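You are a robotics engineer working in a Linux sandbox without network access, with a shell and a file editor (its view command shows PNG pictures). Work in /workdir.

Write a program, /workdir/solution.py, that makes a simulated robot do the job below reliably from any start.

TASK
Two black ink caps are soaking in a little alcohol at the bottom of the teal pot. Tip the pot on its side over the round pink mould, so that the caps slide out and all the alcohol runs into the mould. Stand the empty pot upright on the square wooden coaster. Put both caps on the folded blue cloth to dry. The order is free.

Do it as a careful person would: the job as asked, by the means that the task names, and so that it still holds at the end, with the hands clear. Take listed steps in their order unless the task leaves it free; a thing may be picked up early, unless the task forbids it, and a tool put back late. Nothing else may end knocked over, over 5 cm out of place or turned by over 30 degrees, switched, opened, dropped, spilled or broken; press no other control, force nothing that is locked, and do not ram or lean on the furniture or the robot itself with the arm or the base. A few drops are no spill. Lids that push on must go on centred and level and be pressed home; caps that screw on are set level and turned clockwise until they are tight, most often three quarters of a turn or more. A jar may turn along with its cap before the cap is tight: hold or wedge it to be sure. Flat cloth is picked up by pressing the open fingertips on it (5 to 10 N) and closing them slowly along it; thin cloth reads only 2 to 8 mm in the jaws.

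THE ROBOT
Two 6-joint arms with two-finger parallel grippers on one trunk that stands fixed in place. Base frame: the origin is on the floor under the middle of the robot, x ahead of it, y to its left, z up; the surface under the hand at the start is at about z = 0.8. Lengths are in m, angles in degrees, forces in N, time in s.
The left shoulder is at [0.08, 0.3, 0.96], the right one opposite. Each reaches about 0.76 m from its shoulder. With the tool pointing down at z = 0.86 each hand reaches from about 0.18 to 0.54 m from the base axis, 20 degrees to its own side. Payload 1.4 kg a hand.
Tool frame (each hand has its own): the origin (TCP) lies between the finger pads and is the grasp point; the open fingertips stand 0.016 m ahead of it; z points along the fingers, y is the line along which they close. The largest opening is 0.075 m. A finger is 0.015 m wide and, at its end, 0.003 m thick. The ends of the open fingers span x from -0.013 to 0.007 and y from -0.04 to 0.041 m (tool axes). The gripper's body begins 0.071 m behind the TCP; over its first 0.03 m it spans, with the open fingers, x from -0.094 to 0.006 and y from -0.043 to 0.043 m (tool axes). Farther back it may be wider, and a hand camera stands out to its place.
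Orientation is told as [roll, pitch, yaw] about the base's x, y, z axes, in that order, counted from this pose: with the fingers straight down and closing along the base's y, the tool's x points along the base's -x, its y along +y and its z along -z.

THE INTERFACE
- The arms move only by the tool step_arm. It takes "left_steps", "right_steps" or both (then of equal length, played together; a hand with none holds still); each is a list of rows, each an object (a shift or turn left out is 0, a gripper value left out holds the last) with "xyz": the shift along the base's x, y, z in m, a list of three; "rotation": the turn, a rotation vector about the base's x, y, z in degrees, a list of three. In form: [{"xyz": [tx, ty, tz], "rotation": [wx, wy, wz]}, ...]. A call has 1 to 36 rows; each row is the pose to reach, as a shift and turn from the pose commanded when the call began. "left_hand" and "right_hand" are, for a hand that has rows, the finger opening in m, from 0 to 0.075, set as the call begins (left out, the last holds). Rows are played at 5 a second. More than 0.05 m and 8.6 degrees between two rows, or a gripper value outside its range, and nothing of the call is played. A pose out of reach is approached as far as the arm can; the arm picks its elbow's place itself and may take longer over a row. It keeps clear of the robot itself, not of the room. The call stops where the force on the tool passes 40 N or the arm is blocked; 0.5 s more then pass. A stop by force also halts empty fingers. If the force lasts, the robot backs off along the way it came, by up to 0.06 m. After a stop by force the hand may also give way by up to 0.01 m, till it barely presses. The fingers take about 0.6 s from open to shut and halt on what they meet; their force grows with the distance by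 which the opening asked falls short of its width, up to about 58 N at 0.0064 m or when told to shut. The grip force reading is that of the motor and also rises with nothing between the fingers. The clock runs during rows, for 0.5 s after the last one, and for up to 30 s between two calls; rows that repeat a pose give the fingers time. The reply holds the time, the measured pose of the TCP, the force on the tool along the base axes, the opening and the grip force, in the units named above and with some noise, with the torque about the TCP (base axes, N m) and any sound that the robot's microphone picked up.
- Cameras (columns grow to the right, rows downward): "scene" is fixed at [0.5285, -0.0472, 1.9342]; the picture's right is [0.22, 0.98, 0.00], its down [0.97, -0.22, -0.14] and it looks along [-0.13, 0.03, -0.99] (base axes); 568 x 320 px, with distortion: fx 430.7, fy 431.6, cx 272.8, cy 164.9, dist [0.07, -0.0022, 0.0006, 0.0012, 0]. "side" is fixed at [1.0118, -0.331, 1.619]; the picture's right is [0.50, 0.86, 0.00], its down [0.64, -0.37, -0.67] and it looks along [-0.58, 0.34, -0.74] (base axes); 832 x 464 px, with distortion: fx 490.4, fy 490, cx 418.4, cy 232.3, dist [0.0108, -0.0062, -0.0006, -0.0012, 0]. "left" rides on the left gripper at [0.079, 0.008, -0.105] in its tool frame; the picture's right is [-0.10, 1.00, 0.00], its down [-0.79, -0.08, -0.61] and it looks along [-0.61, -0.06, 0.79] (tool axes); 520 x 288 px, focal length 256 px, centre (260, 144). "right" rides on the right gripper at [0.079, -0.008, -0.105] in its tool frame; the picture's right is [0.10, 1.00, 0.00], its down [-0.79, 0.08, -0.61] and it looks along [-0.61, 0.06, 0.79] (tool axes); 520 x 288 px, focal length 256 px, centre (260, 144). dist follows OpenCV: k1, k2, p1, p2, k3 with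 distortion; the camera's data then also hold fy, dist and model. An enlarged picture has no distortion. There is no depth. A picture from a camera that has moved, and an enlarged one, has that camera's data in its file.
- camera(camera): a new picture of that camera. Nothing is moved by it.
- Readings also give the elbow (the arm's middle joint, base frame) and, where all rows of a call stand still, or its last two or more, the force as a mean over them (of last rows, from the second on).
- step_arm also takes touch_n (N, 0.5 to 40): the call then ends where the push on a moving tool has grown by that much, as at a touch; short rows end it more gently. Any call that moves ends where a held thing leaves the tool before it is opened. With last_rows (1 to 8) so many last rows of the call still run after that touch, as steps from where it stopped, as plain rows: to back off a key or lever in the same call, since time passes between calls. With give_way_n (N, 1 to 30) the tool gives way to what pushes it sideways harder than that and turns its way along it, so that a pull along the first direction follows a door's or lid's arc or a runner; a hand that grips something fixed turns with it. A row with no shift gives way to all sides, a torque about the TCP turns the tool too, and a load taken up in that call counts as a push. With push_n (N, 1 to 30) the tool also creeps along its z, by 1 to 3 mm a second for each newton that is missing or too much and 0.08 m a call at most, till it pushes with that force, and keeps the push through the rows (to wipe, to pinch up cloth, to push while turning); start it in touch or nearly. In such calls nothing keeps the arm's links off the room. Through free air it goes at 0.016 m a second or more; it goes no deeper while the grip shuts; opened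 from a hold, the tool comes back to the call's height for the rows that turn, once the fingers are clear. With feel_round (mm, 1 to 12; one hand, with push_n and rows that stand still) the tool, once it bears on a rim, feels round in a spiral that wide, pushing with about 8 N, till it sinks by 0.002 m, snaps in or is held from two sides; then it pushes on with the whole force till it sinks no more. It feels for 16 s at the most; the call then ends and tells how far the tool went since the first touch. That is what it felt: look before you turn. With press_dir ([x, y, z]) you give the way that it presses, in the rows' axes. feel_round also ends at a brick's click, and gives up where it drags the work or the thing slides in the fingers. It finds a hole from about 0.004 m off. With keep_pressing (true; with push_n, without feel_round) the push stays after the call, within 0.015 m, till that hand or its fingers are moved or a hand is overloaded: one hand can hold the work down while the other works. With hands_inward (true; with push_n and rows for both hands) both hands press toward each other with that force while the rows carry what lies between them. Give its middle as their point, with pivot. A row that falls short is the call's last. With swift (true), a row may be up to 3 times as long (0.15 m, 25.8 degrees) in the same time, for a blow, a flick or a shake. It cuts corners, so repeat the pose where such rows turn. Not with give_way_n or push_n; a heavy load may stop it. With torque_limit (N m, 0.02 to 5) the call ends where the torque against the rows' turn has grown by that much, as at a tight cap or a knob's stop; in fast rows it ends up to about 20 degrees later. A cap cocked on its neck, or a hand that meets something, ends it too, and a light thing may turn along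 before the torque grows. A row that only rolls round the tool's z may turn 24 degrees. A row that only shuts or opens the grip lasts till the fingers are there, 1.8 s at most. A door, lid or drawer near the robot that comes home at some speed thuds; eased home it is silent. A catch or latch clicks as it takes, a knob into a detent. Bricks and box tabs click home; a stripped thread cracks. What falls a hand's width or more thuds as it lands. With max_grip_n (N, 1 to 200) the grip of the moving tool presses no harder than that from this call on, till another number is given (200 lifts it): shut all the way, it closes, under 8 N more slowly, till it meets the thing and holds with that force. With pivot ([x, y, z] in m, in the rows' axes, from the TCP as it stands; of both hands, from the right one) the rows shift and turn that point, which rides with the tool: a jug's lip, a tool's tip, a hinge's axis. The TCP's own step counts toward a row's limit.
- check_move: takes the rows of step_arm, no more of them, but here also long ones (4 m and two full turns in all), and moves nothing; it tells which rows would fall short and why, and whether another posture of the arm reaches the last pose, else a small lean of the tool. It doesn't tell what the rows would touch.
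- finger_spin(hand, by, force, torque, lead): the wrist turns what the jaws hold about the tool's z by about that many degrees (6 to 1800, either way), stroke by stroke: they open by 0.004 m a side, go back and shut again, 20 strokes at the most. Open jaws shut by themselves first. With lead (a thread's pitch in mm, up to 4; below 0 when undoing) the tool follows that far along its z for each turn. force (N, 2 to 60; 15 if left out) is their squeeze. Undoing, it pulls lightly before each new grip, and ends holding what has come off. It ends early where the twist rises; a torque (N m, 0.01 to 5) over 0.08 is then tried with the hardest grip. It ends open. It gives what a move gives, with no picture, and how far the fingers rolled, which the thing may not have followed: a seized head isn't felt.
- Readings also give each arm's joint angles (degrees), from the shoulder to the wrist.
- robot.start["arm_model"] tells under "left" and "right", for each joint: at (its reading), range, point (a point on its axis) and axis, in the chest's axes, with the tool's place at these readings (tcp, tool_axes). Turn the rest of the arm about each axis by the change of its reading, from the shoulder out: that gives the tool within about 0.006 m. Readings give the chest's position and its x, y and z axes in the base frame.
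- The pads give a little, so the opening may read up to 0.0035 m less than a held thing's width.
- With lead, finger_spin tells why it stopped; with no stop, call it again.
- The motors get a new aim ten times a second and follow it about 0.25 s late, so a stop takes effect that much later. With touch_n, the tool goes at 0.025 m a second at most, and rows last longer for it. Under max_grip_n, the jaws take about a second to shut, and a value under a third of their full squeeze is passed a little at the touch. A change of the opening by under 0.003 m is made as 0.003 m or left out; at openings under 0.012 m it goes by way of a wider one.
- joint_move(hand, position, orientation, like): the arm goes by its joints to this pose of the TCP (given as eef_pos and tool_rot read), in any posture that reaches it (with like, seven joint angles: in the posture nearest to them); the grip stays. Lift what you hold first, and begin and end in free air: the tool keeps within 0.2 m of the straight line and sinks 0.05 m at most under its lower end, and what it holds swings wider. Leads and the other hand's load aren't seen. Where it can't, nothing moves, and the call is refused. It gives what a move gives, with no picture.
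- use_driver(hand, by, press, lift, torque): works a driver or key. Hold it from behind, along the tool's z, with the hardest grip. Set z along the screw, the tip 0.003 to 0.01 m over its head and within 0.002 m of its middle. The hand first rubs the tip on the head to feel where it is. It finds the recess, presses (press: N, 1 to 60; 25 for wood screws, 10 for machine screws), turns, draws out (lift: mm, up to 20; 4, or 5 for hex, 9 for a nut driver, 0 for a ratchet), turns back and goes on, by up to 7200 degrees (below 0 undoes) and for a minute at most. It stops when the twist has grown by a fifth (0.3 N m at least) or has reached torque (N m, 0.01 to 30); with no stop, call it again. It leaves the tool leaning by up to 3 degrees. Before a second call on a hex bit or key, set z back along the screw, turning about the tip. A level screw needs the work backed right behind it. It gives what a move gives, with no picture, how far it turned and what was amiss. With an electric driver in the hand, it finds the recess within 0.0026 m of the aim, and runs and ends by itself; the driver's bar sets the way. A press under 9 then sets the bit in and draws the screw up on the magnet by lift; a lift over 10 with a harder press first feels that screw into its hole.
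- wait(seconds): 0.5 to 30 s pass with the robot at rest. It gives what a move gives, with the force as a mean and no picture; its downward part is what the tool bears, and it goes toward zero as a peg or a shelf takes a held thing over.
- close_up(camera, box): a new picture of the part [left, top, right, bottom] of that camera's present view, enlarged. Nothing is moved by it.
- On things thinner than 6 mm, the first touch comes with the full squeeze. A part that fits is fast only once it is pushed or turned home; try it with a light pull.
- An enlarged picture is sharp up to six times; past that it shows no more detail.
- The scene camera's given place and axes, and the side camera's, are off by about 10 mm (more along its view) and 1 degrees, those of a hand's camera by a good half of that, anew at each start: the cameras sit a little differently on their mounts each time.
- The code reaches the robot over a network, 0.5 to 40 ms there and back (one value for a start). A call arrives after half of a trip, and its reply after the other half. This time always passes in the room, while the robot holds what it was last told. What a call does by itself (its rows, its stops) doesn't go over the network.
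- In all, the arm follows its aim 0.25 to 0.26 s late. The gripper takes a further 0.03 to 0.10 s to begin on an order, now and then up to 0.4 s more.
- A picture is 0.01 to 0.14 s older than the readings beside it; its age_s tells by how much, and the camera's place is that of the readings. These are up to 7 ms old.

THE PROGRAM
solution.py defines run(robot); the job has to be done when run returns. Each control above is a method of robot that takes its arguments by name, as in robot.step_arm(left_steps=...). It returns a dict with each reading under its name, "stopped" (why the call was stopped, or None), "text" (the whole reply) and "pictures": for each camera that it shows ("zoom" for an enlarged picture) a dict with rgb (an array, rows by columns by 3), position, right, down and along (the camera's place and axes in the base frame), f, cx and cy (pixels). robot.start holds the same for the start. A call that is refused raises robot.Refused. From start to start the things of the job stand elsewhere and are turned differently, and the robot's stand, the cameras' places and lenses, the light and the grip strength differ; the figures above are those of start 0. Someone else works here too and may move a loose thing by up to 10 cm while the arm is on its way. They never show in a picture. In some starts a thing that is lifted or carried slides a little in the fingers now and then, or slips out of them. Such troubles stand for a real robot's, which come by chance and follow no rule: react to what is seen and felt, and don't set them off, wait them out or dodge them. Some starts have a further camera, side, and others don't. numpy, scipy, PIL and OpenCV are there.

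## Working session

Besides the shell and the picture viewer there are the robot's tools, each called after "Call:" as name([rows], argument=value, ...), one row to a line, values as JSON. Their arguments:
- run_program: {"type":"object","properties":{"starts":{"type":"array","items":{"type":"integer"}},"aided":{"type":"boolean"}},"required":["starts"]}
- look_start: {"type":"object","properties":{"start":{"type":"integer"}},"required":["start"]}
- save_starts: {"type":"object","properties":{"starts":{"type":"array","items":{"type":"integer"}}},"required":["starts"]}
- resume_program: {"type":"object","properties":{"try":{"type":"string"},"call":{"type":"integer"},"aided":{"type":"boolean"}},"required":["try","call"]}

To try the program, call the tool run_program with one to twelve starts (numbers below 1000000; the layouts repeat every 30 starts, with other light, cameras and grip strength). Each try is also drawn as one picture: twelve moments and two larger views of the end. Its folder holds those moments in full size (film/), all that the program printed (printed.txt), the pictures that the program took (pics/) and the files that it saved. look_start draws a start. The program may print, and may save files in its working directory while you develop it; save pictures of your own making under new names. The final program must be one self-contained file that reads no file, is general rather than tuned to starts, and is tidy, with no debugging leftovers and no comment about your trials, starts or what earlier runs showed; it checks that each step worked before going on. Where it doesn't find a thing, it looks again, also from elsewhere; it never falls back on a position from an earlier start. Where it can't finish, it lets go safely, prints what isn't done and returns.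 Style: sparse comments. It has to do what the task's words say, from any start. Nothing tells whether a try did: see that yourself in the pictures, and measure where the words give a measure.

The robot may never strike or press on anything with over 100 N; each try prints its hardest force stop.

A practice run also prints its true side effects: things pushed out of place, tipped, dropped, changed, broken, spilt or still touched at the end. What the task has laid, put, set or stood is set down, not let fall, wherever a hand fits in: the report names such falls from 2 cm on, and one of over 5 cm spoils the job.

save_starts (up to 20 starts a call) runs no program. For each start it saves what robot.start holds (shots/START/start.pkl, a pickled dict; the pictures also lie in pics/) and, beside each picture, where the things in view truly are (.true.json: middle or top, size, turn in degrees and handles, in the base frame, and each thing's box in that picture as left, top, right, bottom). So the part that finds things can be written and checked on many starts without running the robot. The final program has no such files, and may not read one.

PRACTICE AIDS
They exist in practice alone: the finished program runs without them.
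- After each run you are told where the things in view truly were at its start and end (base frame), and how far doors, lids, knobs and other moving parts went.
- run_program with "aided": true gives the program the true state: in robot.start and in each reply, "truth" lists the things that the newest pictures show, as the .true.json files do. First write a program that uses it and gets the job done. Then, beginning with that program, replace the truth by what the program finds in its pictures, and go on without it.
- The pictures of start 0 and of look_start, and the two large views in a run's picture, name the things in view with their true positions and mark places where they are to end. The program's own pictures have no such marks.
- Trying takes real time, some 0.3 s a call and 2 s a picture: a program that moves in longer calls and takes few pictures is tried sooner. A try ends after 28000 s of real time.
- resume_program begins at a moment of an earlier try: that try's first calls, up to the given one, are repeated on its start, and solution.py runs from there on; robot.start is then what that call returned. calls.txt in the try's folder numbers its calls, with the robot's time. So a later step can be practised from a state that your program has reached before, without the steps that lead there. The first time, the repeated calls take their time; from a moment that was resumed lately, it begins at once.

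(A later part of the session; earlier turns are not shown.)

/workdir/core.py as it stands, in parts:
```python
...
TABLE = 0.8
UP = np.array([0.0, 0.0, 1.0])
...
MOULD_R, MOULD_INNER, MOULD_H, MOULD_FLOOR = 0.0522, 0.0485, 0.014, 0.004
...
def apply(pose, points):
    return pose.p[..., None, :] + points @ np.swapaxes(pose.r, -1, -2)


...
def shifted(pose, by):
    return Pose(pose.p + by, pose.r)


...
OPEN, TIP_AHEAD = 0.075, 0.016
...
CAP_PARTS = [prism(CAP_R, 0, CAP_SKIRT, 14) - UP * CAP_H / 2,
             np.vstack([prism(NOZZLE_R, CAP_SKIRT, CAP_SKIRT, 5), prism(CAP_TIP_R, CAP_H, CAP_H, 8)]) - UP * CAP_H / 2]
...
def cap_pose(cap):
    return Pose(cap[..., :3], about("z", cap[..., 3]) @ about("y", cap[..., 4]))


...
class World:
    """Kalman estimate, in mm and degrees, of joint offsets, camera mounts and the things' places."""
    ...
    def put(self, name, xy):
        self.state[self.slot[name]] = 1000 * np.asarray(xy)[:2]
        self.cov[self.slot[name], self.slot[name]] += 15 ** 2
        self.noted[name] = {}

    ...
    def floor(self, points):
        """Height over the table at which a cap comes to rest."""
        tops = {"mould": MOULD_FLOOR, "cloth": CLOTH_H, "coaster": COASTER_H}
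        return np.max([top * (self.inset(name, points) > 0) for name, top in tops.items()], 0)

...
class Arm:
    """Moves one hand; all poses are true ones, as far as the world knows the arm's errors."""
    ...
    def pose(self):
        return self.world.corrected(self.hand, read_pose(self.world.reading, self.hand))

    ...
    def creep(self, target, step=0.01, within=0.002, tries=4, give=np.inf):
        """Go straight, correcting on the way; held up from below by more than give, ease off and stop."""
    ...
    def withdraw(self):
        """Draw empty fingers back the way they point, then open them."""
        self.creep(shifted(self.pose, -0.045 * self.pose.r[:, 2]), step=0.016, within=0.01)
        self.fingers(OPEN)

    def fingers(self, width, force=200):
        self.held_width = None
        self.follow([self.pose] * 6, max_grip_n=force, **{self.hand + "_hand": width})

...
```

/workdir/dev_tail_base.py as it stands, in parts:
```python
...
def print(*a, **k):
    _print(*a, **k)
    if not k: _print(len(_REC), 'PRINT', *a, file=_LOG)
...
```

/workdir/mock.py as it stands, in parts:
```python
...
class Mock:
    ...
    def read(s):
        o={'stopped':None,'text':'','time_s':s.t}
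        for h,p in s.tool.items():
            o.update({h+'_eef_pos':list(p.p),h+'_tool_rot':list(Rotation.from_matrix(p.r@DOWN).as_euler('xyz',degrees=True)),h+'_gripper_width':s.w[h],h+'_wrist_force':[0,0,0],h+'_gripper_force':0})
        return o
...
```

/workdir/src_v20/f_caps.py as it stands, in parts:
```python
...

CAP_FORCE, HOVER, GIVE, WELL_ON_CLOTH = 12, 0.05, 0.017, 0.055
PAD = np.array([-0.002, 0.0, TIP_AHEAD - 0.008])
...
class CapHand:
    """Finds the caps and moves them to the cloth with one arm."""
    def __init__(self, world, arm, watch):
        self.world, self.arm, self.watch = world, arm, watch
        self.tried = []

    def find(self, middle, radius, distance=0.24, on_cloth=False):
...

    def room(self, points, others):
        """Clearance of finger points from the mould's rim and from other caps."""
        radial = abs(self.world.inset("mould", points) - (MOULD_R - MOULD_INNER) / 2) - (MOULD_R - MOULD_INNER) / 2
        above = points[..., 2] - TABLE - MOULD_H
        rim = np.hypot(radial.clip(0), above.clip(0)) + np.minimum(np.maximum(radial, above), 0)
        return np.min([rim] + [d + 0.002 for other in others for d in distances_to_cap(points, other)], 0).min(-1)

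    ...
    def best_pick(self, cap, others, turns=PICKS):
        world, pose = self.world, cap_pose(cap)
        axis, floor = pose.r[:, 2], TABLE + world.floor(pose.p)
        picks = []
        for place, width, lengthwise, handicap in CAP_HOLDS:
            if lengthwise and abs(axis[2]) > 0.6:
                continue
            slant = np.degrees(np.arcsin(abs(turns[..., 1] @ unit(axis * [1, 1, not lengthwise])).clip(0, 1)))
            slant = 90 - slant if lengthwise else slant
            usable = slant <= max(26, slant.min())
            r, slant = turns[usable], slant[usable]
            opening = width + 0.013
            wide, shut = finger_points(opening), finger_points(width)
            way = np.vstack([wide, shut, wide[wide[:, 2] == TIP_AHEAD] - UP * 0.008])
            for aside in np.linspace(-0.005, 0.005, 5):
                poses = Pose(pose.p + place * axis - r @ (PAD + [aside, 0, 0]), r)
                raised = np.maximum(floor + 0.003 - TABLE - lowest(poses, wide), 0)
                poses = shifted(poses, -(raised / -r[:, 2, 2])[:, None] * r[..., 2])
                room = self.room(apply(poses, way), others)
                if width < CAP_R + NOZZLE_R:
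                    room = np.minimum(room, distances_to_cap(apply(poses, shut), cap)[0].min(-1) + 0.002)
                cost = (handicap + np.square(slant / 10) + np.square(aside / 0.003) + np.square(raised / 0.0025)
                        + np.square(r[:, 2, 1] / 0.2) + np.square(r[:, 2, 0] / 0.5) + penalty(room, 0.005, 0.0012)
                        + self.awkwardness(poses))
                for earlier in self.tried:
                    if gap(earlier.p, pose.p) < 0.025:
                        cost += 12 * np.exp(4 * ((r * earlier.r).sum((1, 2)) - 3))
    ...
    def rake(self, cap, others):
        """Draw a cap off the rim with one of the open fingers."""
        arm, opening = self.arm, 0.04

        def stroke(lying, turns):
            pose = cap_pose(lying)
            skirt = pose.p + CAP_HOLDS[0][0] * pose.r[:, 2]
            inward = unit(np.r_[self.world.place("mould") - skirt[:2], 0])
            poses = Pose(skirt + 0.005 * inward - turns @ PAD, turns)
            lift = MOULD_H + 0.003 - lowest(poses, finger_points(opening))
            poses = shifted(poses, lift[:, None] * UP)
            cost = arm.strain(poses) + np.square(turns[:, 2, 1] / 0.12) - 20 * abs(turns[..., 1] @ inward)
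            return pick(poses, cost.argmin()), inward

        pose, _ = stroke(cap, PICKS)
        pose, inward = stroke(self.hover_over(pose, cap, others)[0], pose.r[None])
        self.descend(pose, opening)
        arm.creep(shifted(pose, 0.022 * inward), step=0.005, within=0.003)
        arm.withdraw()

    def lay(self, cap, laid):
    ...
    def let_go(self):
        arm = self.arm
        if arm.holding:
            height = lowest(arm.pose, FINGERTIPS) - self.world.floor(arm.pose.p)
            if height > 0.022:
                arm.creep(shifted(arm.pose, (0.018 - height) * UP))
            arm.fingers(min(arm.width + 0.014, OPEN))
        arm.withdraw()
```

View /workdir/pics/a.png

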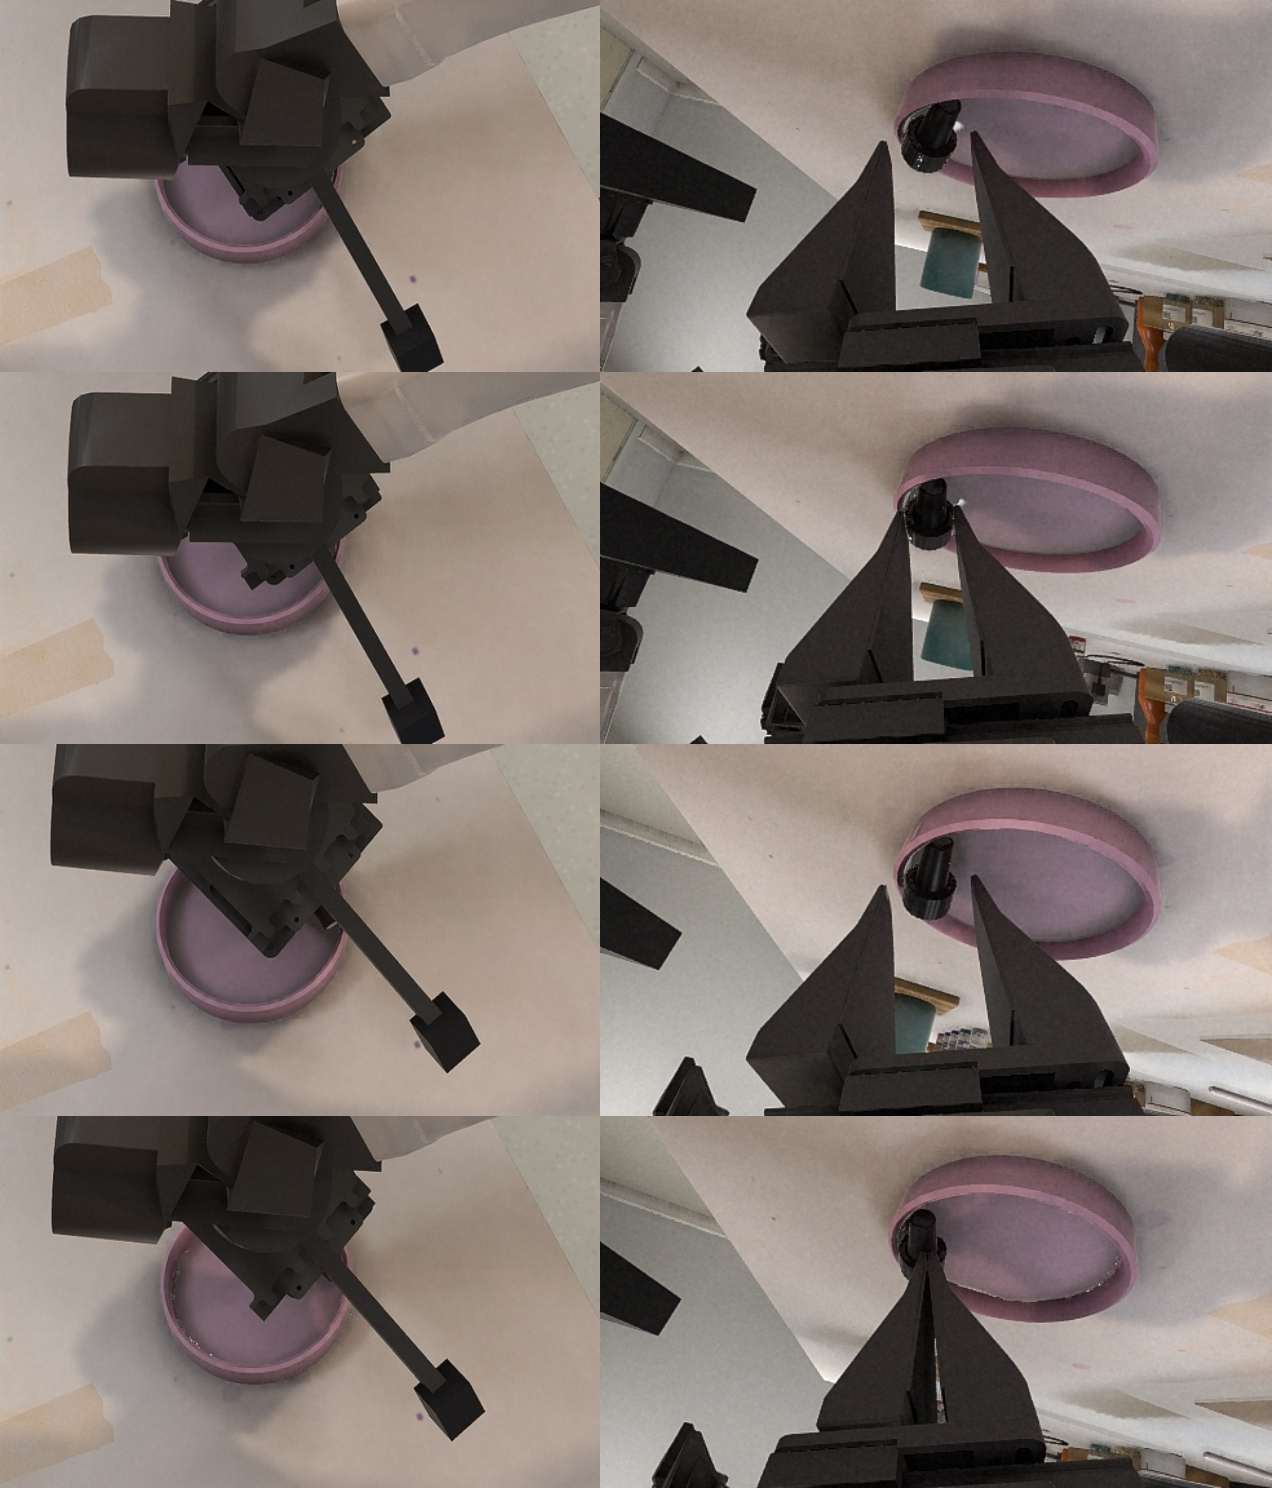

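```bash
cd /workdir; ls runs/*/log.txt | wc -l; grep -l "cap rake" runs/*/log.txt; cat > t28.py <<'E'
import glob,re
rows=[]
for f in sorted(glob.glob('runs/*/log.txt')):
    if int(f[5:8])<10: continue
    L=open(f).read().split('\n'); last=None
    for i,l in enumerate(L):
        if ' pick cost ' in l: last=l
        if re.match(r'\d+ grip ',l) and last:
            nxt=' '.join(x for x in L[i+1:i+30] if 'PRINT' in x)[:70]
            m=re.search(r'cost (\S+) room (\S+) open (\S+) .*zrow (.*)',last)
            if m: rows.append((float(m[1]),float(m[2]),m[3],m[4],l.split(' ',2)[2],f[5:-8],nxt))
            last=None
rows.sort()
print(len(rows))
import numpy as np
print(np.percentile([r[0] for r in rows],[10,25,50,75,90]))
for r in rows:
    if r[0]>5 or r[-1] or 'False' in r[4]: print(*r)
E
python3 t28.py
```

```text
49
runs/018_start12/log.txt
runs/018_start26/log.txt
runs/018_start27/log.txt
54
[ 1.33  3.3   7.45 10.75 17.31]
4.0 5.1 0.034 [-0.44, 0.0, -0.9] True 20.8 10.6 016_start28 178 PRINT Setback: something slipped out of the left hand.
5.1 5.5 0.024 [0.02, 0.0, -1.0] True 11.5 17.0 017_start15 
5.2 11.8 0.034 [-0.57, 0.0, -0.82] True 21.7 8.8 016_start27 
5.4 5.4 0.024 [0.02, 0.12, -0.99] True 10.0 15.0 016_start28 
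5.5 5.2 0.034 [-0.44, 0.11, -0.89] True 20.4 16.4 016_start25 223 PRINT Setback: something slipped out of the left hand.
5.5 6.9 0.034 [-0.57, 0.0, -0.82] True 21.6 7.7 016_start12 
5.6 5.1 0.024 [0.02, 0.0, -1.0] True 10.2 15.8 016_start29 
5.7 4.9 0.034 [-0.29, 0.12, -0.95] True 20.9 15.4 016_start26 
5.8 5.3 0.024 [0.02, 0.0, -1.0] True 10.3 8.6 016_start21 
5.8 7.5 0.034 [-0.69, 0.0, -0.72] True 21.5 8.1 012_start19 
7.3 5.9 0.047 [0.02, 0.0, -1.0] True 35.9 13.0 016_start29 
7.6 14.2 0.034 [-0.44, 0.11, -0.89] True 21.6 8.4 012_start17 
7.7 7.1 0.034 [-0.57, -0.2, -0.79] True 20.4 13.6 016_start22 
8.0 4.2 0.034 [-0.44, 0.11, -0.89] True 20.6 13.2 012_start20 
8.1 5.0 0.024 [-0.29, 0.0, -0.96] True 10.1 21.8 016_start12 
8.2 3.5 0.024 [0.02, 0.0, -1.0] True 11.9 13.6 017_start15 
8.9 5.0 0.047 [-0.29, 0.0, -0.96] True 35.7 14.1 012_start12 
9.0 6.2 0.024 [0.17, 0.0, -0.98] True 11.6 10.0 017_start34 
9.3 5.1 0.034 [-0.29, 0.12, -0.95] True 20.7 13.8 012_start17 
9.3 7.6 0.034 [-0.69, 0.09, -0.71] True 21.0 12.7 016_start24 
9.7 4.1 0.047 [-0.29, 0.0, -0.96] True 35.5 13.0 018_start27 
10.0 5.6 0.024 [0.17, 0.0, -0.98] True 10.8 10.7 012_start12 
10.1 5.5 0.034 [-0.69, 0.17, -0.7] True 20.4 10.6 012_start16 
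10.6 6.3 0.047 [-0.69, 0.0, -0.72] True 13.2 12.1 017_start28 209 PRINT Setback: something slipped out of the left hand.
10.8 3.6 0.034 [-0.57, 0.1, -0.81] True 22.9 12.6 012_start20 
11.1 4.2 0.024 [-0.29, 0.0, -0.96] True 11.2 17.7 018_start26 
11.3 4.2 0.024 [-0.29, 0.0, -0.96] True 11.6 14.1 016_start22 
11.6 6.4 0.034 [-0.14, 0.35, -0.92] True 20.5 16.1 017_start28 
11.9 5.3 0.034 [-0.57, 0.29, -0.76] True 20.6 14.3 016_start24 
12.6 5.6 0.034 [0.02, 0.36, -0.93] True 21.5 10.3 016_start25 
13.3 4.4 0.034 [0.02, -0.36, -0.93] True 23.4 12.7 018_start27 
15.7 4.8 0.034 [0.02, 0.36, -0.93] True 20.2 14.7 012_start14 
18.0 3.0 0.034 [-0.44, 0.32, -0.84] True 21.2 8.7 012_start13 
18.3 4.4 0.034 [0.02, 0.36, -0.93] True 20.5 12.2 018_start12 
21.7 4.3 0.047 [0.02, -0.24, -0.97] True 36.1 8.7 016_start23 
23.7 3.9 0.047 [-0.14, -0.24, -0.96] True 33.7 9.2 012_start19 
24.6 3.0 0.034 [-0.44, -0.32, -0.84] True 23.8 13.2 016_start27 
29.8 3.2 0.047 [-0.57, 0.0, -0.82] True 36.0 14.3 012_start15 
```

```bash
cd /workdir; cat src/c_world.py | sed -n 1,260p; grep -h Setback runs/02[5-9]_start*/printed.txt runs/03[01]_start*/printed.txt | sort | uniq -c
```

```text
# ---------------------------------------------------------------- estimation

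ARM_SPREAD = [1.0, 0.6, 0.6, 1.8, 1.8, 3.0, 4, 4, 4, 0.6, 0.6, 0.6]
FIXED_SPREAD = [11, 11, 16, 1.2, 1.2, 1.2]
UNKNOWN = 300.0
SURPRISE = 22
# Outline blur in pixels, error of the middle in mm, error of the tilt in degrees.
SIGHT_ERRORS = {"mould": (0.35, 0.5, 0.5), "pot": (0.6, 0.8, 1.5), "coaster": (0.6, 1.0, 1.5), "cloth": (4, 6, 8)}


def read_pose(reading, hand):
    r = Rotation.from_euler("xyz", reading[hand + "_tool_rot"], degrees=True).as_matrix()
    return Pose(np.array(reading[hand + "_eef_pos"], float), r @ DOWN)


class World:
    """Kalman estimate, in mm and degrees, of joint offsets, camera mounts and the things' places."""

    def __init__(self, robot):
        self.robot, self.reading = robot, robot.start
        self.fixed = [name for name in ("scene", "side") if name in robot.start["pictures"]]
        spreads = {**{hand: ARM_SPREAD for hand in SIDES}, **{name: FIXED_SPREAD for name in self.fixed},
                   **{name: [UNKNOWN] * 2 for name in BODIES}}
        ends = np.cumsum([len(s) for s in spreads.values()])
        self.slot = {name: np.arange(end - len(s), end) for (name, s), end in zip(spreads.items(), ends)}
        self.state = np.zeros(ends[-1])
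        self.cov = np.diag(np.square(np.concatenate(list(spreads.values()))))
        self.known, self.lifted = set(), set()
        self.noted = {name: {} for name in BODIES}
        self.axes, self.brightest, self.at_rest = {}, {}, True

    def call(self, control, **arguments):
        reply = getattr(self.robot, control)(**arguments)
        self.at_rest = control == "wait" or (self.at_rest and control == "camera")
        self.reading = {**self.reading, **reply}
        return reply

    def place(self, name):
        return self.state[self.slot[name]] / 1000

    def put(self, name, xy):
        self.state[self.slot[name]] = 1000 * np.asarray(xy)[:2]
        self.cov[self.slot[name], self.slot[name]] += 15 ** 2
        self.noted[name] = {}

    def level(self, name):
        on_coaster = {"pot", "coaster"} <= self.known and gap(self.place(name), self.place("coaster")) < 0.05
        return COASTER_H if name == "pot" and on_coaster else 0.0

    def inset(self, name, points):
        """How far points lie inside a thing's outline, seen from above."""
        offset = points[..., :2] - self.place(name)
        reach = abs(offset @ self.axes[name]).max(-1) if name in SQUARE else np.linalg.norm(offset, axis=-1)
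        return BODIES[name].radius - reach

    def floor(self, points):
        """Height over the table at which a cap comes to rest."""
        tops = {"mould": MOULD_FLOOR, "cloth": CLOTH_H, "coaster": COASTER_H}
        return np.max([top * (self.inset(name, points) > 0) for name, top in tops.items()], 0)

    def ground(self, points, caps_in_mould=False):
        """Height over the table of what stands under the points."""
        height = np.zeros(points.shape[:-1])
        for name in self.known - self.lifted:
            top = MOULD_FLOOR + CAP_H if name == "mould" and caps_in_mould else BODIES[name].height + self.level(name)
            height = np.maximum(height, top * np.clip(2 + self.inset(name, points) / 0.01, 0, 1))
        return height

    def headroom(self, pose, points, caps_in_mould=False):
        points = apply(pose, points)
        return (points[..., 2] - TABLE - self.ground(points, caps_in_mould)).min(-1)

    def venture(self, pose, points):
        """From 0 to 1, how low the points hang over the far part of the table, where other things stand."""
        points = apply(pose, points)
        beyond = (points[..., 0] - np.median([self.place(name)[0] for name in BODIES]) - 0.07) / 0.03
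        return (beyond.clip(0, 1) * ((TABLE + 0.1 - points[..., 2]) / 0.04).clip(0, 1)).max(-1)

    def corrected(self, hand, pose, sign=1, state=None):
        """A read pose turned into the true one, or back with sign -1."""
        offsets = (self.state if state is None else state)[self.slot[hand]][:6]
        joints = joints_for(pose, SIDES[hand])
        change = compose(forward(joints + sign * offsets, SIDES[hand]), inverse(forward(joints, SIDES[hand])))
        return compose(change, pose)

    def shoot(self, name):
        """A new picture, and its camera's pose as a function of the state."""
        if name in SIDES and not self.at_rest:
            self.call("wait", seconds=0.5)
        picture = self.call("camera", camera=name)["pictures"][name]
        told = Pose(np.array(picture["position"], float),
                    np.array([picture[axis] for axis in ("right", "down", "along")], float).T)
        read = read_pose(self.reading, name) if name in SIDES else None

        def camera(state):
            error = state[self.slot[name]][-6:]
            pose = compose(told, Pose(error[:3] / 1000, turn(error[3:])))
            if read is None:
                return pose
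            return compose(self.corrected(name, read, state=state), compose(inverse(read), pose))

        view = View(picture, camera(self.state))
        if read is not None and self.reading[name + "_gripper_width"] > OPEN - 0.002:
            brightest = self.brightest[name] = np.maximum(self.brightest.get(name, 0), view.rgb.max(-1))
            hand = (brightest < 0.55 * np.percentile(brightest, 60)).astype(np.uint8)
            view.black[cv2.dilate(hand, np.ones((5, 5))) > 0] = 0
        return view, camera

    def _innovation(self, residual, noise):
        value = residual(self.state)
        jacobian = np.stack([(residual(self.state + 0.01 * e) - value) * 100 for e in np.eye(len(self.state))], 1)
        return value, jacobian, noise

    def _surprise(self, value, jacobian, noise):
        return value @ np.linalg.solve(jacobian @ self.cov @ jacobian.T + noise, value)

    def _absorb(self, value, jacobian, noise):
        gain = np.linalg.solve(jacobian @ self.cov @ jacobian.T + noise, jacobian @ self.cov).T
        keep = np.eye(len(self.state)) - gain @ jacobian
        self.state = self.state - gain @ value
        self.cov = keep @ self.cov @ keep.T + gain @ noise @ gain.T

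    def _sighting(self, name, fit, view, camera, fixed):
        body = BODIES[name]
        relative = compose(inverse(view.camera), fit.pose)
        sight = middle_of(name, fit.pose) - view.camera.p
        height = TABLE + self.level(name) + body.height / 2
        blur, shift, tilt = SIGHT_ERRORS[name]
        if fixed:
            blur, shift, tilt = 2 * blur, shift + 2, tilt + 4
        depth = 1000 * sight * (0.003 + blur / (body.radius * view.scale(fit.pose.p)))
        noise = np.linalg.inv(fit.information + 1e-4 * np.eye(6))[:5, :5]
        noise += np.diag(np.square([shift + 2 * np.linalg.norm(sight)] * 3 + [tilt] * 2))
        noise[:3, :3] += np.outer(depth, depth)

        def residual(state):
            pose = compose(camera(state), relative)
            offset = 1000 * middle_of(name, pose) - [*state[self.slot[name]], 1000 * height]
            return np.r_[offset, np.degrees(np.cross(UP, pose.r[:, 2]))[:2]]

        return residual, noise

    def _learn(self, name, fit, sighting, moved):
        """Take in a sighting; one that fits only elsewhere on the table means that the thing was moved."""
        innovation, before = self._innovation(*sighting), self.cov.copy()
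        moved = moved or name not in self.known or self._surprise(*innovation) > SURPRISE
        if moved:
            self.cov[self.slot[name], self.slot[name]] += UNKNOWN ** 2
            if fit.cover < 0.5 or self._surprise(*innovation) > SURPRISE:
                self.cov = before
                return False
            self.noted[name] = {}
        self._absorb(*innovation)
        self.known.add(name)
        self.axes[name] = fit.pose.r[:2, :2]
        return True

    def look(self, camera_name, names=BODIES):
        """Take a picture and learn from it; gives the view and the fits of the things seen."""
        view, camera = self.shoot(camera_name)
        slot, fixed = self.slot[camera_name], camera_name in self.fixed
        if not fixed:
            self.cov[slot[:6], slot[:6]] += 0.04 ** 2
        unsure = 1.0 if fixed else min(1.0, np.sqrt(self.cov[slot, slot][-6:].sum()) / 8)
        fits = {name: find_body(view, name, self.place(name) if name in self.known else None, self.level(name), unsure)
                for name in names if name not in self.lifted}
        sightings = {name: self._sighting(name, fit, view, camera, fixed) for name, fit in fits.items() if fit}
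        seen = {}
        for name in sorted(sightings, key=lambda n: self._surprise(*self._innovation(*sightings[n]))):
            fit = fits[name]
            pixel, earlier = view.project(middle_of(name, fit.pose)), self.noted[name].get(camera_name)
            still = earlier is not None and gap(pixel, earlier) < 0.01 * view.scale(fit.pose.p)
            if still or self._learn(name, fit, sightings[name], moved=earlier is not None):
                seen[name] = fit
                if fixed:
                    self.noted[name].setdefault(camera_name, pixel)
        view.camera = camera(self.state)
        return view, seen

    def sight_fingertips(self, hand):
        """Tie a hand's camera to its open fingertips."""
        view, camera = self.shoot(hand)
        read, pixels = read_pose(self.reading, hand), find_fingertips(self.brightest[hand])
        if pixels is None:
            return

        def residual(state):
            view.camera = camera(state)
            return (view.project(apply(self.corrected(hand, read, state=state), FINGERTIPS)) - pixels).ravel()

        innovation = self._innovation(residual, np.eye(4) + 1.5 * np.tile(np.eye(2), (2, 2)))
        if self._surprise(*innovation) < SURPRISE:
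            self._absorb(*innovation)
      1 Setback: something is in the hand's way.
      3 Setback: something slipped out of the left hand.
      1 Setback: something slipped out of the right hand.
      1 Setback: stopped in row 5 (left hand): the held thing left the tool; the commanded pose is now the measured one.
      3 Setback: the fingers did not get a good hold of the cap.
```

```bash
cd /workdir; for s in 12 26 27; do echo "--- $s"; grep -E "caps mould|== cap|pick cost|hover|grip |PRINT|STOP" runs/018_start$s/log.txt | cut -c1-260; done; n=$(grep -n "cap rake" runs/018_start12/log.txt | head -1 | cut -d: -f1); sed -n "$n,+32p" runs/018_start12/log.txt | cut -c1-160
```

```text
--- 12
60 grip True 66.0 32.7
167 grip True 67.6 30.6
200 caps mould ['[530, 88, 811, 280, 105] true 105 d [-11.7   7.2  -1.9]', '[582, 98, 814, 274, 105] true 105 d [-11.2   6.7   0.6]'] of [[0.542, 0.081, 0.813], [0.593, 0.091, 0.813]]
200 == cap take 307.7
200 pick cost 3.1 room 9.8 open 0.034 [-23.  58.  52.  61. -15.  59.] zrow [-0.29, 0.0, -0.96]
200 pick cost 14.6 room 4.3 open 0.034 [-26.  53.  67.  40.   5.  80.] zrow [0.02, 0.36, -0.93]
200 == cap rake 307.7
203 hover [530, 89, 809, 280, 105] true 105 d [-12.3   8.1  -3.6]
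234 caps mould ['[546, 88, 814, 268, 105] true 105 d [-12.2   6.1   0.6]', '[588, 98, 814, 272, 105] true 105 d [-10.7   6.6   0.6]'] of [[0.558, 0.082, 0.813], [0.599, 0.091, 0.813]]
234 == cap take 372.2
234 pick cost 2.7 room 11.5 open 0.034 [-25.  60.  49.  62.  -5.  71.] zrow [-0.14, 0.12, -0.98]
234 pick cost 15.5 room 4.2 open 0.034 [-27.  57.  59.  45.   8.  72.] zrow [0.02, 0.36, -0.93]
240 hover [546, 88, 813, 268, 105] true 105 d [-11.9   6.4   0.4]
240 pick cost 2.8 room 11.4 open 0.034 [-25.  60.  49.  62.  -5.  68.] zrow [-0.14, 0.12, -0.98]
251 grip True 20.7 13.9
251 == cap lay 404.8
284 caps mould ['[590, 96, 814, 276, 105] true 105 d [-9.9  5.7  0.6]'] of [[0.467, 0.317, 0.829], [0.6, 0.09, 0.813]]
284 == cap take 465.8
284 pick cost 15.7 room 4.3 open 0.034 [-27.  57.  58.  45.   8.  72.] zrow [0.02, 0.36, -0.93]
290 hover [589, 98, 812, 276, 105] true 105 d [-10.8   7.6  -0.8]
290 pick cost 18.3 room 4.4 open 0.034 [-26.  56.  61.  43.   7.  75.] zrow [0.02, 0.36, -0.93]
301 grip True 20.5 12.2
301 == cap lay 498.8
331 PRINT Done.
--- 26
58 grip True 66.6 33.0
163 grip True 67.3 33.6
195 caps mould ['[379, 140, 812, 344, 105] true 105 d [-13.8  11.3  -1.4]', '[362, 100, 814, 62, 105] true 105 d [-12.3   9.3   0.6]'] of [[0.374, 0.091, 0.813], [0.393, 0.129, 0.813]]
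195 == cap take 299.8
195 pick cost 13.0 room 4.5 open 0.047 [-33.  32. 100.  48.   1.  57.] zrow [0.02, 0.0, -1.0]
195 pick cost 6.8 room 5.3 open 0.034 [-41.  33.  98.  55.  26. -89.] zrow [-0.44, 0.11, -0.89]
195 == cap rake 299.8
200 hover [362, 100, 814, 62, 105] true 105 d [-12.3   9.3   0.6]
224 caps mould ['[375, 108, 812, 46, 105] true 105 d [-11.3  11.1  -1.4]', '[380, 141, 812, 344, 105] true 105 d [-13.3  11.6  -1.4]'] of [[0.386, 0.097, 0.813], [0.393, 0.129, 0.813]]
224 == cap take 349.4
224 pick cost 0.4 room 7.5 open 0.034 [-40.  28. 107.  45.   1.  95.] zrow [0.02, 0.0, -1.0]
224 pick cost 12.6 room 4.9 open 0.047 [-33.  32. 100.  48.   1.  57.] zrow [0.02, 0.0, -1.0]
227 hover [375, 108, 812, 46, 105] true 105 d [-11.2  10.6  -1.3]
227 pick cost 0.4 room 7.5 open 0.034 [-40.  28. 107.  45.   1.  95.] zrow [0.02, 0.0, -1.0]
238 grip True 21.6 8.7
238 == cap lay 379.4
270 caps mould ['[380, 140, 813, 344, 105] true 105 d [-13.3  11.4  -0.4]'] of [[0.378, 0.315, 0.829], [0.393, 0.129, 0.813]]
270 == cap take 435.4
270 pick cost 11.3 room 4.2 open 0.024 [-27.  23. 113.  27.   3. -11.] zrow [-0.29, 0.0, -0.96]
273 hover [379, 139, 813, 344, 105] true 105 d [-13.5  10.5  -0.3]
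273 pick cost 11.1 room 4.2 open 0.024 [-27.  23. 113.  27.   3. -11.] zrow [-0.29, 0.0, -0.96]
285 grip True 11.2 17.7
285 == cap lay 461.3
314 PRINT Done.
--- 27
59 grip True 66.9 32.5
163 grip True 66.1 32.0
194 caps mould ['[468, 78, 814, -6, 105] true 105 d [ 4.7 10.8  0.6]', '[481, 103, 813, 284, 103] true 105 d [ 4.7 11.3  0.1]'] of [[0.463, 0.067, 0.813], [0.476, 0.092, 0.813]]
194 == cap take 295.8
194 pick cost 14.2 room 4.3 open 0.034 [-25.  27. 111.   9.  -0. -36.] zrow [-0.44, -0.32, -0.84]
194 pick cost 1.3 room 7.1 open 0.034 [-23.  43.  80.  46. -13.  51.] zrow [-0.29, 0.0, -0.96]
194 == cap rake 295.8
198 hover [479, 103, 811, 284, 103] true 105 d [ 3.4 11.  -2. ]
224 caps mould ['[486, 89, 814, 298, 105] true 105 d [ 3.7 11.2  0.6]', '[468, 78, 814, -12, 105] true 105 d [ 5.2 12.7  0.6]'] of [[0.463, 0.065, 0.813], [0.482, 0.078, 0.813]]
224 == cap take 354.2
224 pick cost 8.5 room 4.7 open 0.047 [-27.  48.  72.  51.  14. -56.] zrow [-0.29, 0.0, -0.96]
224 pick cost 17.2 room 4.0 open 0.034 [-21.  36.  94.  31. -12. -37.] zrow [-0.14, -0.35, -0.92]
227 hover [485, 89, 813, 298, 105] true 105 d [ 3.1 10.5 -0.1]
227 pick cost 9.7 room 4.1 open 0.047 [-27.  47.  73.  50.  14. -53.] zrow [-0.29, 0.0, -0.96]
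238 grip True 35.5 13.0
238 == cap lay 379.8
273 caps mould ['[467, 77, 814, 348, 105] true 105 d [ 4.3 11.4  1.1]'] of [[0.463, 0.066, 0.813], [0.413, 0.307, 0.829]]
273 == cap take 447.2
273 pick cost 11.9 room 4.4 open 0.034 [-19.  46.  77.  48. -19. -28.] zrow [0.02, -0.36, -0.93]
277 hover [466, 78, 813, 348, 105] true 105 d [ 3.1 11.6  0.3]
277 pick cost 13.3 room 4.4 open 0.034 [-19.  46.  78.  47. -19. -28.] zrow [0.02, -0.36, -0.93]
288 grip True 23.4 12.7
288 == cap lay 474.6
319 PRINT Done.
200 == cap rake 307.7
201    mv l 16 [522.2 130.1 875.7] err [ 2.  -0.6  0.6] 2.0 q [-15  36  83  36 -26  46] w 75.0 F [1.3, -0.1, 2.1]
203 look left pot:0.32[-8.4  7.6] coaster:0.43[-8.1  7.1] mould:0.58[-13.9  10.4]
203   quality 0.81 [530, 89, 809, 280, 105] true 105 d [-12.3   8.1  -3.6]
203 hover [530, 89, 809, 280, 105] true 105 d [-12.3   8.1  -3.6]
204    mv l 6 [521.  130.5 876.8] err [-0.  -0.  -0.4] 0.2 q [-15  36  83  36 -26  46] w 40.0 F [-0.7, -1.6, 1.9]
205    mv l 1 [520.5 129.4 871. ] err [-1.5  1.8 -1.1] 0.2 q [-15  37  84  35 -26  46] w 40.0 F [-2.6, 0.8, 0.9]
206    mv l 1 [522.1 126.7 865. ] err [-1.   1.8 -2.4] 0.5 q [-15  38  83  35 -26  46] w 40.0 F [-4.0, 2.2, 0.1]
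207    mv l 1 [526.5 123.2 863.8] err [2.4 1.1 1.3] 0.3 q [-16  39  82  35 -26  46] w 40.0 F [-1.7, 0.2, 0.6]
208    mv l 1 [525.  119.9 858.6] err [-0.1  0.6  0.8] 0.3 q [-16  39  82  34 -26  45] w 40.0 F [-3.0, 1.8, 1.1]
209    mv l 1 [524.7 115.6 851.3] err [-1.5 -0.9 -1.8] 0.6 q [-16  40  82  34 -26  45] w 40.0 F [-5.8, 1.6, -0.3]
210    mv l 1 [528.1 113.8 850.5] err [0.8 0.1 2.1] 0.3 q [-16  41  82  33 -26  45] w 40.0 F [-2.8, 2.1, 0.7]
211    mv l 1 [529.3 110.4 841.8] err [ 1.  -0.5 -1.9] 0.2 q [-17  42  81  32 -26  45] w 40.0 F [-8.8, 2.7, -0.5]
212    mv l 1 [528.8 108.  839.4] err [-0.6 -0.1  0.5] 0.1 q [-17  43  81  32 -26  45] w 40.0 F [-3.4, 2.2, 0.6]
213    mv l 1 [529.9 105.1 833.5] err [-0.5 -0.2 -0.6] 0.1 q [-17  44  81  31 -26  44] w 40.0 F [-3.2, 2.0, 0.6]
214    mv l 1 [533.9 105.1 834.5] err [-0.1 -1.8  0.9] 0.2 q [-17  44  79  32 -26  45] w 40.0 F [-6.2, 1.5, 0.0]
215    mv l 1 [536.7 106.6 833.9] err [-1.6 -1.9  0.1] 0.5 q [-17  45  77  34 -27  45] w 40.0 F [-6.8, 0.4, 0.0]
216    mv l 1 [541.6 109.1 834.1] err [-0.8 -1.2  0.3] 0.4 q [-16  46  76  34 -27  46] w 40.0 F [-4.2, 0.4, -0.9]
217    mv l 1 [546.2 110.9 836.5] err [-0.3 -1.1  2.5] 0.1 q [-16  47  74  35 -27  46] w 40.0 F [-5.9, 0.4, -0.6]
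218    mv l 1 [547.  112.5 834.7] err [-3.8 -1.2  0.6] 1.0 q [-16  48  73  37 -27  46] w 40.0 F [-7.4, 1.1, 2.4]
219    mv l 1 [553.5 114.3 835.8] err [2.7 0.6 1.7] 0.6 q [-15  48  73  35 -27  46] w 40.0 F [0.9, -1.2, 2.7]
220    mv l 1 [552.1 114.8 833.1] err [ 1.3  1.2 -1. ] 0.4 q [-16  48  73  35 -27  46] w 40.0 F [0.5, 0.0, 2.1]
221    mv l 1 [549.1 121.2 831. ] err [  0.4  -1.6 -14.4] 0.9 q [-15  48  74  36 -27  47] w 40.0 F [6.0, -2.1, -0.6]
222    mv l 1 [546.5 133.8 856.5] err [ 1.2  3.  -1.1] 0.6 q [-14  44  75  39 -27  48] w 40.0 F [3.9, -0.7, -0.7]
223    mv l 1 [543.8 139.2 870.5] err [1.8 0.5 0.6] 0.6 q [-13  42  75  41 -27  49] w 40.0 F [6.5, -1.5, 0.4]
224    mv l 6 [542.6 139.4 870.5] err [-1.2  0.2  0. ] 0.4 q [-13  42  75  41 -27  49] w 75.0 F [3.0, -0.7, -1.0]
225    mv l 7 [517.2 127.8 927. ] err [ 2.8  1.2 12.3] 2.0 q [-21  55  34  79  -3  19] w 75.0 F [-12.2, 5.1, -4.0]
227    surprise mould 70 False 0.84 [10.8 -3.3  2.6 -0.2  0.8]
227 look left coaster:0.54[-7.6  5.7] pot:0.59[-6.5  6. ] mould:0.84[-8.1  5.1]
228    mv l 10 [539.1 110.9 916.8] err [-4.   1.2 -2.5] 1.7 q [-29  50  49  72   7  91] w 75.0 F [-3.4, 3.5, -0.5]
230 look left mould:0.94[-10.7   5.8]
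232    mv l 20 [536.4  97.6 917.2] err [ 0.7 -2.8 -2.1] 1.9 q [-16  52  45  73  -7 -86] w 75.0 F [2.7, -0.4, 1.4]
234 look left mould:0.94[-11.    6.3]
```

```bash
cd /workdir; sed -n '/^CAP_PARTS/,$p' src/b_vision2.py | head -150; diff <(sed -n '/def take/,/def lay/p' runs/018_start12/solution.py | sed -n '/Pick up the cap/,$p') <(sed -n '/def take/,/def lay/p' src/f_caps.py| sed -n '/Pick up the cap/,$p')
```

```text
CAP_PARTS = [prism(CAP_R, 0, CAP_SKIRT, 14) - UP * CAP_H / 2,
             np.vstack([prism(NOZZLE_R, CAP_SKIRT, CAP_SKIRT, 5), prism(CAP_TIP_R, CAP_H, CAP_H, 8)]) - UP * CAP_H / 2]
CAP_RESTS = ([(0.0096, yaw, 105.0) for yaw in range(0, 360, 20)] + [(CAP_H / 2, 0, 0.0)]
             + [(0.02, yaw, 28.0) for yaw in range(0, 360, 60)])
CAP_STEPS = np.diag([0.002, 0.002, 0.002, 8, 8])[[0, 1, 3, 2, 4]]


def cap_pose(cap):
    return Pose(cap[..., :3], about("z", cap[..., 3]) @ about("y", cap[..., 4]))


class CapFinder:
    """Explains the black patches around a place by up to two caps, in all the views at once."""

    def __init__(self, views, middle, radius):
        self.views, self.middle, self.radius = views, middle, radius
        self.boxes, gains = [], []
        for view in views:
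            pixels = view.project(middle + prism(radius + 0.02, -0.01, 0.04, 12))
            low = np.clip(pixels.min(0), 0, view.size - 2).astype(int)
            high = np.clip(pixels.max(0), low + 2, view.size).astype(int)
            self.boxes.append((low, high))
            gains.append(view.black[low[1]:high[1], low[0]:high[0]].ravel())
        self.gain = np.concatenate(gains).astype(np.float32)

    def mask(self, cap, grow=1.0):
        pose, masks = cap_pose(cap), []
        for view, (low, high) in zip(self.views, self.boxes):
            mask = np.zeros((high - low)[::-1], np.uint8)
            for part in CAP_PARTS:
                pixels = (view.project(apply(pose, grow * part)) - low) * 16
                cv2.fillConvexPoly(mask, cv2.convexHull(pixels.astype(np.int32)), 255, cv2.LINE_AA, 4)
            masks.append(mask.ravel())
        return (np.concatenate(masks) / np.float32(255)) ** 3

    def guesses(self, floor, wanted, count=300):
        x, y = grid(*[np.arange(-self.radius, self.radius + 0.001, 0.003)] * 2)
        spots = (self.middle + np.stack([x, y, 0 * x], 1))[np.hypot(x, y) < self.radius]
        spots[:, 2] = TABLE + floor(spots)
        black = np.max([view.sample(view.black, view.project(spots + UP * CAP_R)) for view in self.views], 0)
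        spots = spots[wanted(spots) & (black > 0)]
        if not len(spots):
            return []
        inner = np.vstack([part[::2] * 0.85 for part in CAP_PARTS] + [np.outer(np.linspace(-0.014, 0.014, 8), UP)])
        caps = np.vstack([np.column_stack([spots + UP * z, np.tile([yaw, tilt], (len(spots), 1))])
                          for z, yaw, tilt in CAP_RESTS])
        points = apply(cap_pose(caps), inner)
        score = np.mean([view.sample(view.black, view.project(points)).mean(1) for view in self.views], 0)
        best = np.argsort(-score)[:4 * count]
        best = best[score[best] > -0.1]
        crowd = np.tril(np.linalg.norm(caps[best, None, :2] - caps[best, :2], axis=-1) < 0.007).sum(1)
        return caps[best[np.argsort(crowd, kind="stable")[:count]]]

    def refine(self, cap, others, steps):
        """Pattern search for the best cover of the black that the others leave."""
        gain = self.gain * (1 - np.max([self.mask(other) for other in others] or [0], 0))
        rest, area = cap.copy(), self.mask(cap).sum()

        def value(c):
            return self.mask(c) @ gain - 0.02 * area * (abs(c[2] - rest[2]) / 0.004 + abs(c[4] - rest[4]) / 12)

        best = value(cap)
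        for scale in (1, 1, 1, 0.5, 0.5, 0.5, 0.25, 0.25):
            for step in np.vstack([steps, -steps]) * scale:
                while (trial := value(cap + step)) > best:
                    best, cap = trial, cap + step
        return cap

    def quality(self, cap, others):
        """Near 1 where the outline is black within and clear all round."""
        mask, free = self.mask(cap), 1 - np.max([self.mask(other, 1.2) for other in others] or [0], 0)
        ring = np.maximum(self.mask(cap, 1.6) - self.mask(cap, 1.2), 0) * free
        return mask @ self.gain / max(mask.sum(), 1) - ring @ self.gain.clip(0) / max(ring.sum(), 1)

    def find(self, floor, wanted):
        guesses = self.guesses(floor, wanted)
        if not len(guesses):
            return []
        masks = np.array([self.mask(cap) for cap in guesses])
        alone = masks @ self.gain
        together = alone[:, None] + alone - (masks * np.maximum(self.gain, 0)) @ masks.T
        together[np.linalg.norm(guesses[:, None, :3] - guesses[:, :3], axis=-1) < 0.012] = -np.inf
        pair = np.unravel_index(together.argmax(), together.shape)
        two = together[pair] > alone.max() + 0.15 * masks[alone.argmax()].sum()
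        caps = list(guesses[list(pair) if two else [alone.argmax()]])
        for steps in (CAP_STEPS[:3], CAP_STEPS):
            for i, cap in enumerate(caps):
                caps[i] = self.refine(cap, caps[:i] + caps[i + 1:], steps)
        return [cap for i, cap in enumerate(caps) if self.quality(cap, caps[:i] + caps[i + 1:]) > 0.5]
5c5
<         if not self.__dict__.setdefault("raked", []) and not self.raked.append(1) and self.world.inset("mould", cap[:3]) > 0:
---
>         if chosen.room < 0.001 and self.world.inset("mould", cap[:3]) > 0:
```

```bash
cd /workdir; grep -n "withdraw" src/*.py; python3 - <<'E'
p='src/f_caps.py'; s=open(p).read()
def rep(a,b):
    global s
    assert s.count(a)==1,a
    s=s.replace(a,b)
rep("CAP_FORCE, HOVER, GIVE, WELL_ON_CLOTH = 12, 0.05, 0.017, 0.055","CAP_FORCE, HOVER, GIVE, WELL_ON_CLOTH, HARD_PICK = 12, 0.05, 0.017, 0.055, 18")
rep("        self.tried = []\n","        self.tried, self.raked = [], False\n")
rep('''    def room(self, points, others):
        """Clearance of finger points from the mould's rim and from other caps."""
        radial = abs(self.world.inset("mould", points) - (MOULD_R - MOULD_INNER) / 2) - (MOULD_R - MOULD_INNER) / 2
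''','''    def room(self, points, others, inside=False):
        """Clearance of finger points from other caps and from the mould's wall, whose far side counts as solid."""
        inset = self.world.inset("mould", points)
        radial = inset - (MOULD_R - MOULD_INNER) if inside else -inset
''')
rep("        axis, floor = pose.r[:, 2], TABLE + world.floor(pose.p)\n","        axis, floor, inside = pose.r[:, 2], TABLE + world.floor(pose.p), world.inset(\"mould\", pose.p) > 0\n")
rep("room = self.room(apply(poses, way), others)","room = self.room(apply(poses, way), others, inside)")
rep('''        if chosen.room < 0.001 and self.world.inset("mould", cap[:3]) > 0:
            return self.rake(cap, others)
''','''        hard = chosen.room < 0.001 or (chosen.cost > HARD_PICK and not self.raked)
        self.raked = hard and 0 < self.world.inset("mould", cap[:3]) < 0.035
        if self.raked:
            return self.rake(cap, others)
''')
rep("lift = MOULD_H + 0.003 - lowest","lift = MOULD_H + 0.005 - lowest")
rep('''        arm.creep(shifted(pose, 0.022 * inward), step=0.005, within=0.003)
        arm.withdraw()
''','''        arm.creep(shifted(pose, 0.022 * inward - 0.004 * UP), step=0.005, within=0.003)
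        self.tried = []
        self.let_go()
''')
rep('''            arm.fingers(min(arm.width + 0.014, OPEN))
        arm.withdraw()''','''            arm.fingers(min(arm.width + 0.014, OPEN))
        arm.creep(shifted(arm.pose, 0.012 * UP), step=0.016, within=0.01)
        arm.withdraw()''')
open(p,'w').write(s)
E
cat build.py; python3 build.py; sed -i 's/WELL_ON_CLOTH, HARD_PICK = 12, 0.05, 0.017, 0.055, 18/WELL_ON_CLOTH, HARD_PICK = 12, 0.05, 0.017, 0.055, 18/' solution.py
cat > t29.py <<'E'
# pick cost for caps resting against the wall, by where round the mould and how they lie
import numpy as np,types
from core import *
class R: start={'pictures':{'scene':0}}
rng=np.random.default_rng(0); out=[]
for k in range(120):
    w=World(R); m=np.array([rng.uniform(.42,.56),rng.uniform(-.05,.12)])
    for n,xy in dict(mould=m,cloth=[.46,.3],coaster=[.5,-.27],pot=[.5,-.27]).items():
        w.put(n,xy); w.known.add(n); w.axes[n]=np.eye(2)
    h=CapHand(w,Arm(w,'left'),None)
    a=rng.uniform(0,2*np.pi); yaw=rng.uniform(0,360); d=np.array([np.cos(a),np.sin(a)])
    for rr in np.arange(.045,0,-.0005):
        cap=np.r_[m+rr*d,TABLE+MOULD_FLOOR+.0096,yaw,105]
        P=apply(cap_pose(cap),np.vstack(CAP_PARTS)); P=P[P[:,2]<TABLE+MOULD_H+.002]
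        if np.linalg.norm(P[:,:2]-m,axis=1).max()<MOULD_INNER: break
    p=h.best_pick(cap,[]); h.tried=[p.pose]; p2=h.best_pick(cap,[])
    rel=(yaw-np.degrees(a)+180)%360-180
    out.append((abs(rel),p.cost,p.room*1e3,p.opening,p.pose.r[2,1],p2.cost,p2.opening,1e3*w.inset('mould',cap[:3])))
out=np.array(sorted(out))
for lo in range(0,180,20):
    o=out[(out[:,0]>=lo)&(out[:,0]<lo+20)]
    print(lo,'n',len(o),'inset',o[:,7].mean().round(),'cost',np.sort(o[:,1]).round().astype(int),'2nd',np.sort(o[:,5]).round().astype(int),'holds',[(o[:,3]*1e3).round().tolist().count(v) for v in (34,24,47)],'sway',abs(o[:,4]).mean().round(2))
E
python3 t29.py
```

```text
src/d_arm.py:111:    def withdraw(self):
src/f_caps.py:158:        arm.withdraw()
src/f_caps.py:198:        arm.withdraw()
import sys,glob
s=''.join(open(f).read() for f in sorted(glob.glob('src/*.py')))
open('core.py','w').write(s)
if 'final' not in sys.argv: s+=open('dev_tail.py').read()
open('solution.py','w').write(s)
compile(s,'solution.py','exec'); print(len(s.split('\n')),'lines')
1511 lines
0 n 12 inset 22.0 cost [0 0 1 1 1 1 2 2 2 3 4 6] 2nd [ 1  2  3  6  6  7  8 10 11 11 11 12] holds [12, 0, 0] sway 0.01
20 n 18 inset 21.0 cost [1 1 2 2 2 2 3 3 3 4 4 4 4 5 5 6 6 8] 2nd [ 2  3  4  5  5  5  6  8  8  8  9  9 10 12 13 13 14 15] holds [18, 0, 0] sway 0.03
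40 n 11 inset 19.0 cost [ 8  8  9  9  9 10 10 12 13 13 15] 2nd [13 14 14 15 16 16 16 16 18 20 25] holds [11, 0, 0] sway 0.2
60 n 16 inset 15.0 cost [10 10 11 11 11 12 13 13 13 13 15 16 18 19 24 28] 2nd [11 11 12 15 16 16 17 18 20 20 21 23 25 28 30 35] holds [15, 0, 1] sway 0.34
80 n 11 inset 17.0 cost [11 11 11 12 14 15 16 16 17 18 18] 2nd [11 11 12 16 17 19 21 22 23 25 26] holds [11, 0, 0] sway 0.34
100 n 16 inset 21.0 cost [ 9 11 11 11 11 11 12 12 13 13 13 14 14 15 16 16] 2nd [11 12 13 13 13 13 14 15 17 18 18 18 18 22 23 23] holds [12, 4, 0] sway 0.27
120 n 7 inset 23.0 cost [ 6  7  9  9 10 10 11] 2nd [ 8 11 11 12 13 15 17] holds [3, 4, 0] sway 0.1
140 n 14 inset 24.0 cost [ 5  5  6  7  7  8  8  8  8  8  9  9 10 13] 2nd [10 11 11 11 11 11 11 11 14 15 15 16 16 18] holds [8, 6, 0] sway 0.12
160 n 15 inset 23.0 cost [ 5  7  7  7  7  7  7  7  8  9 10 11 12 12 14] 2nd [ 7  8  8 10 12 13 13 14 14 15 15 16 17 17 19] holds [7, 8, 0] sway 0.1
```

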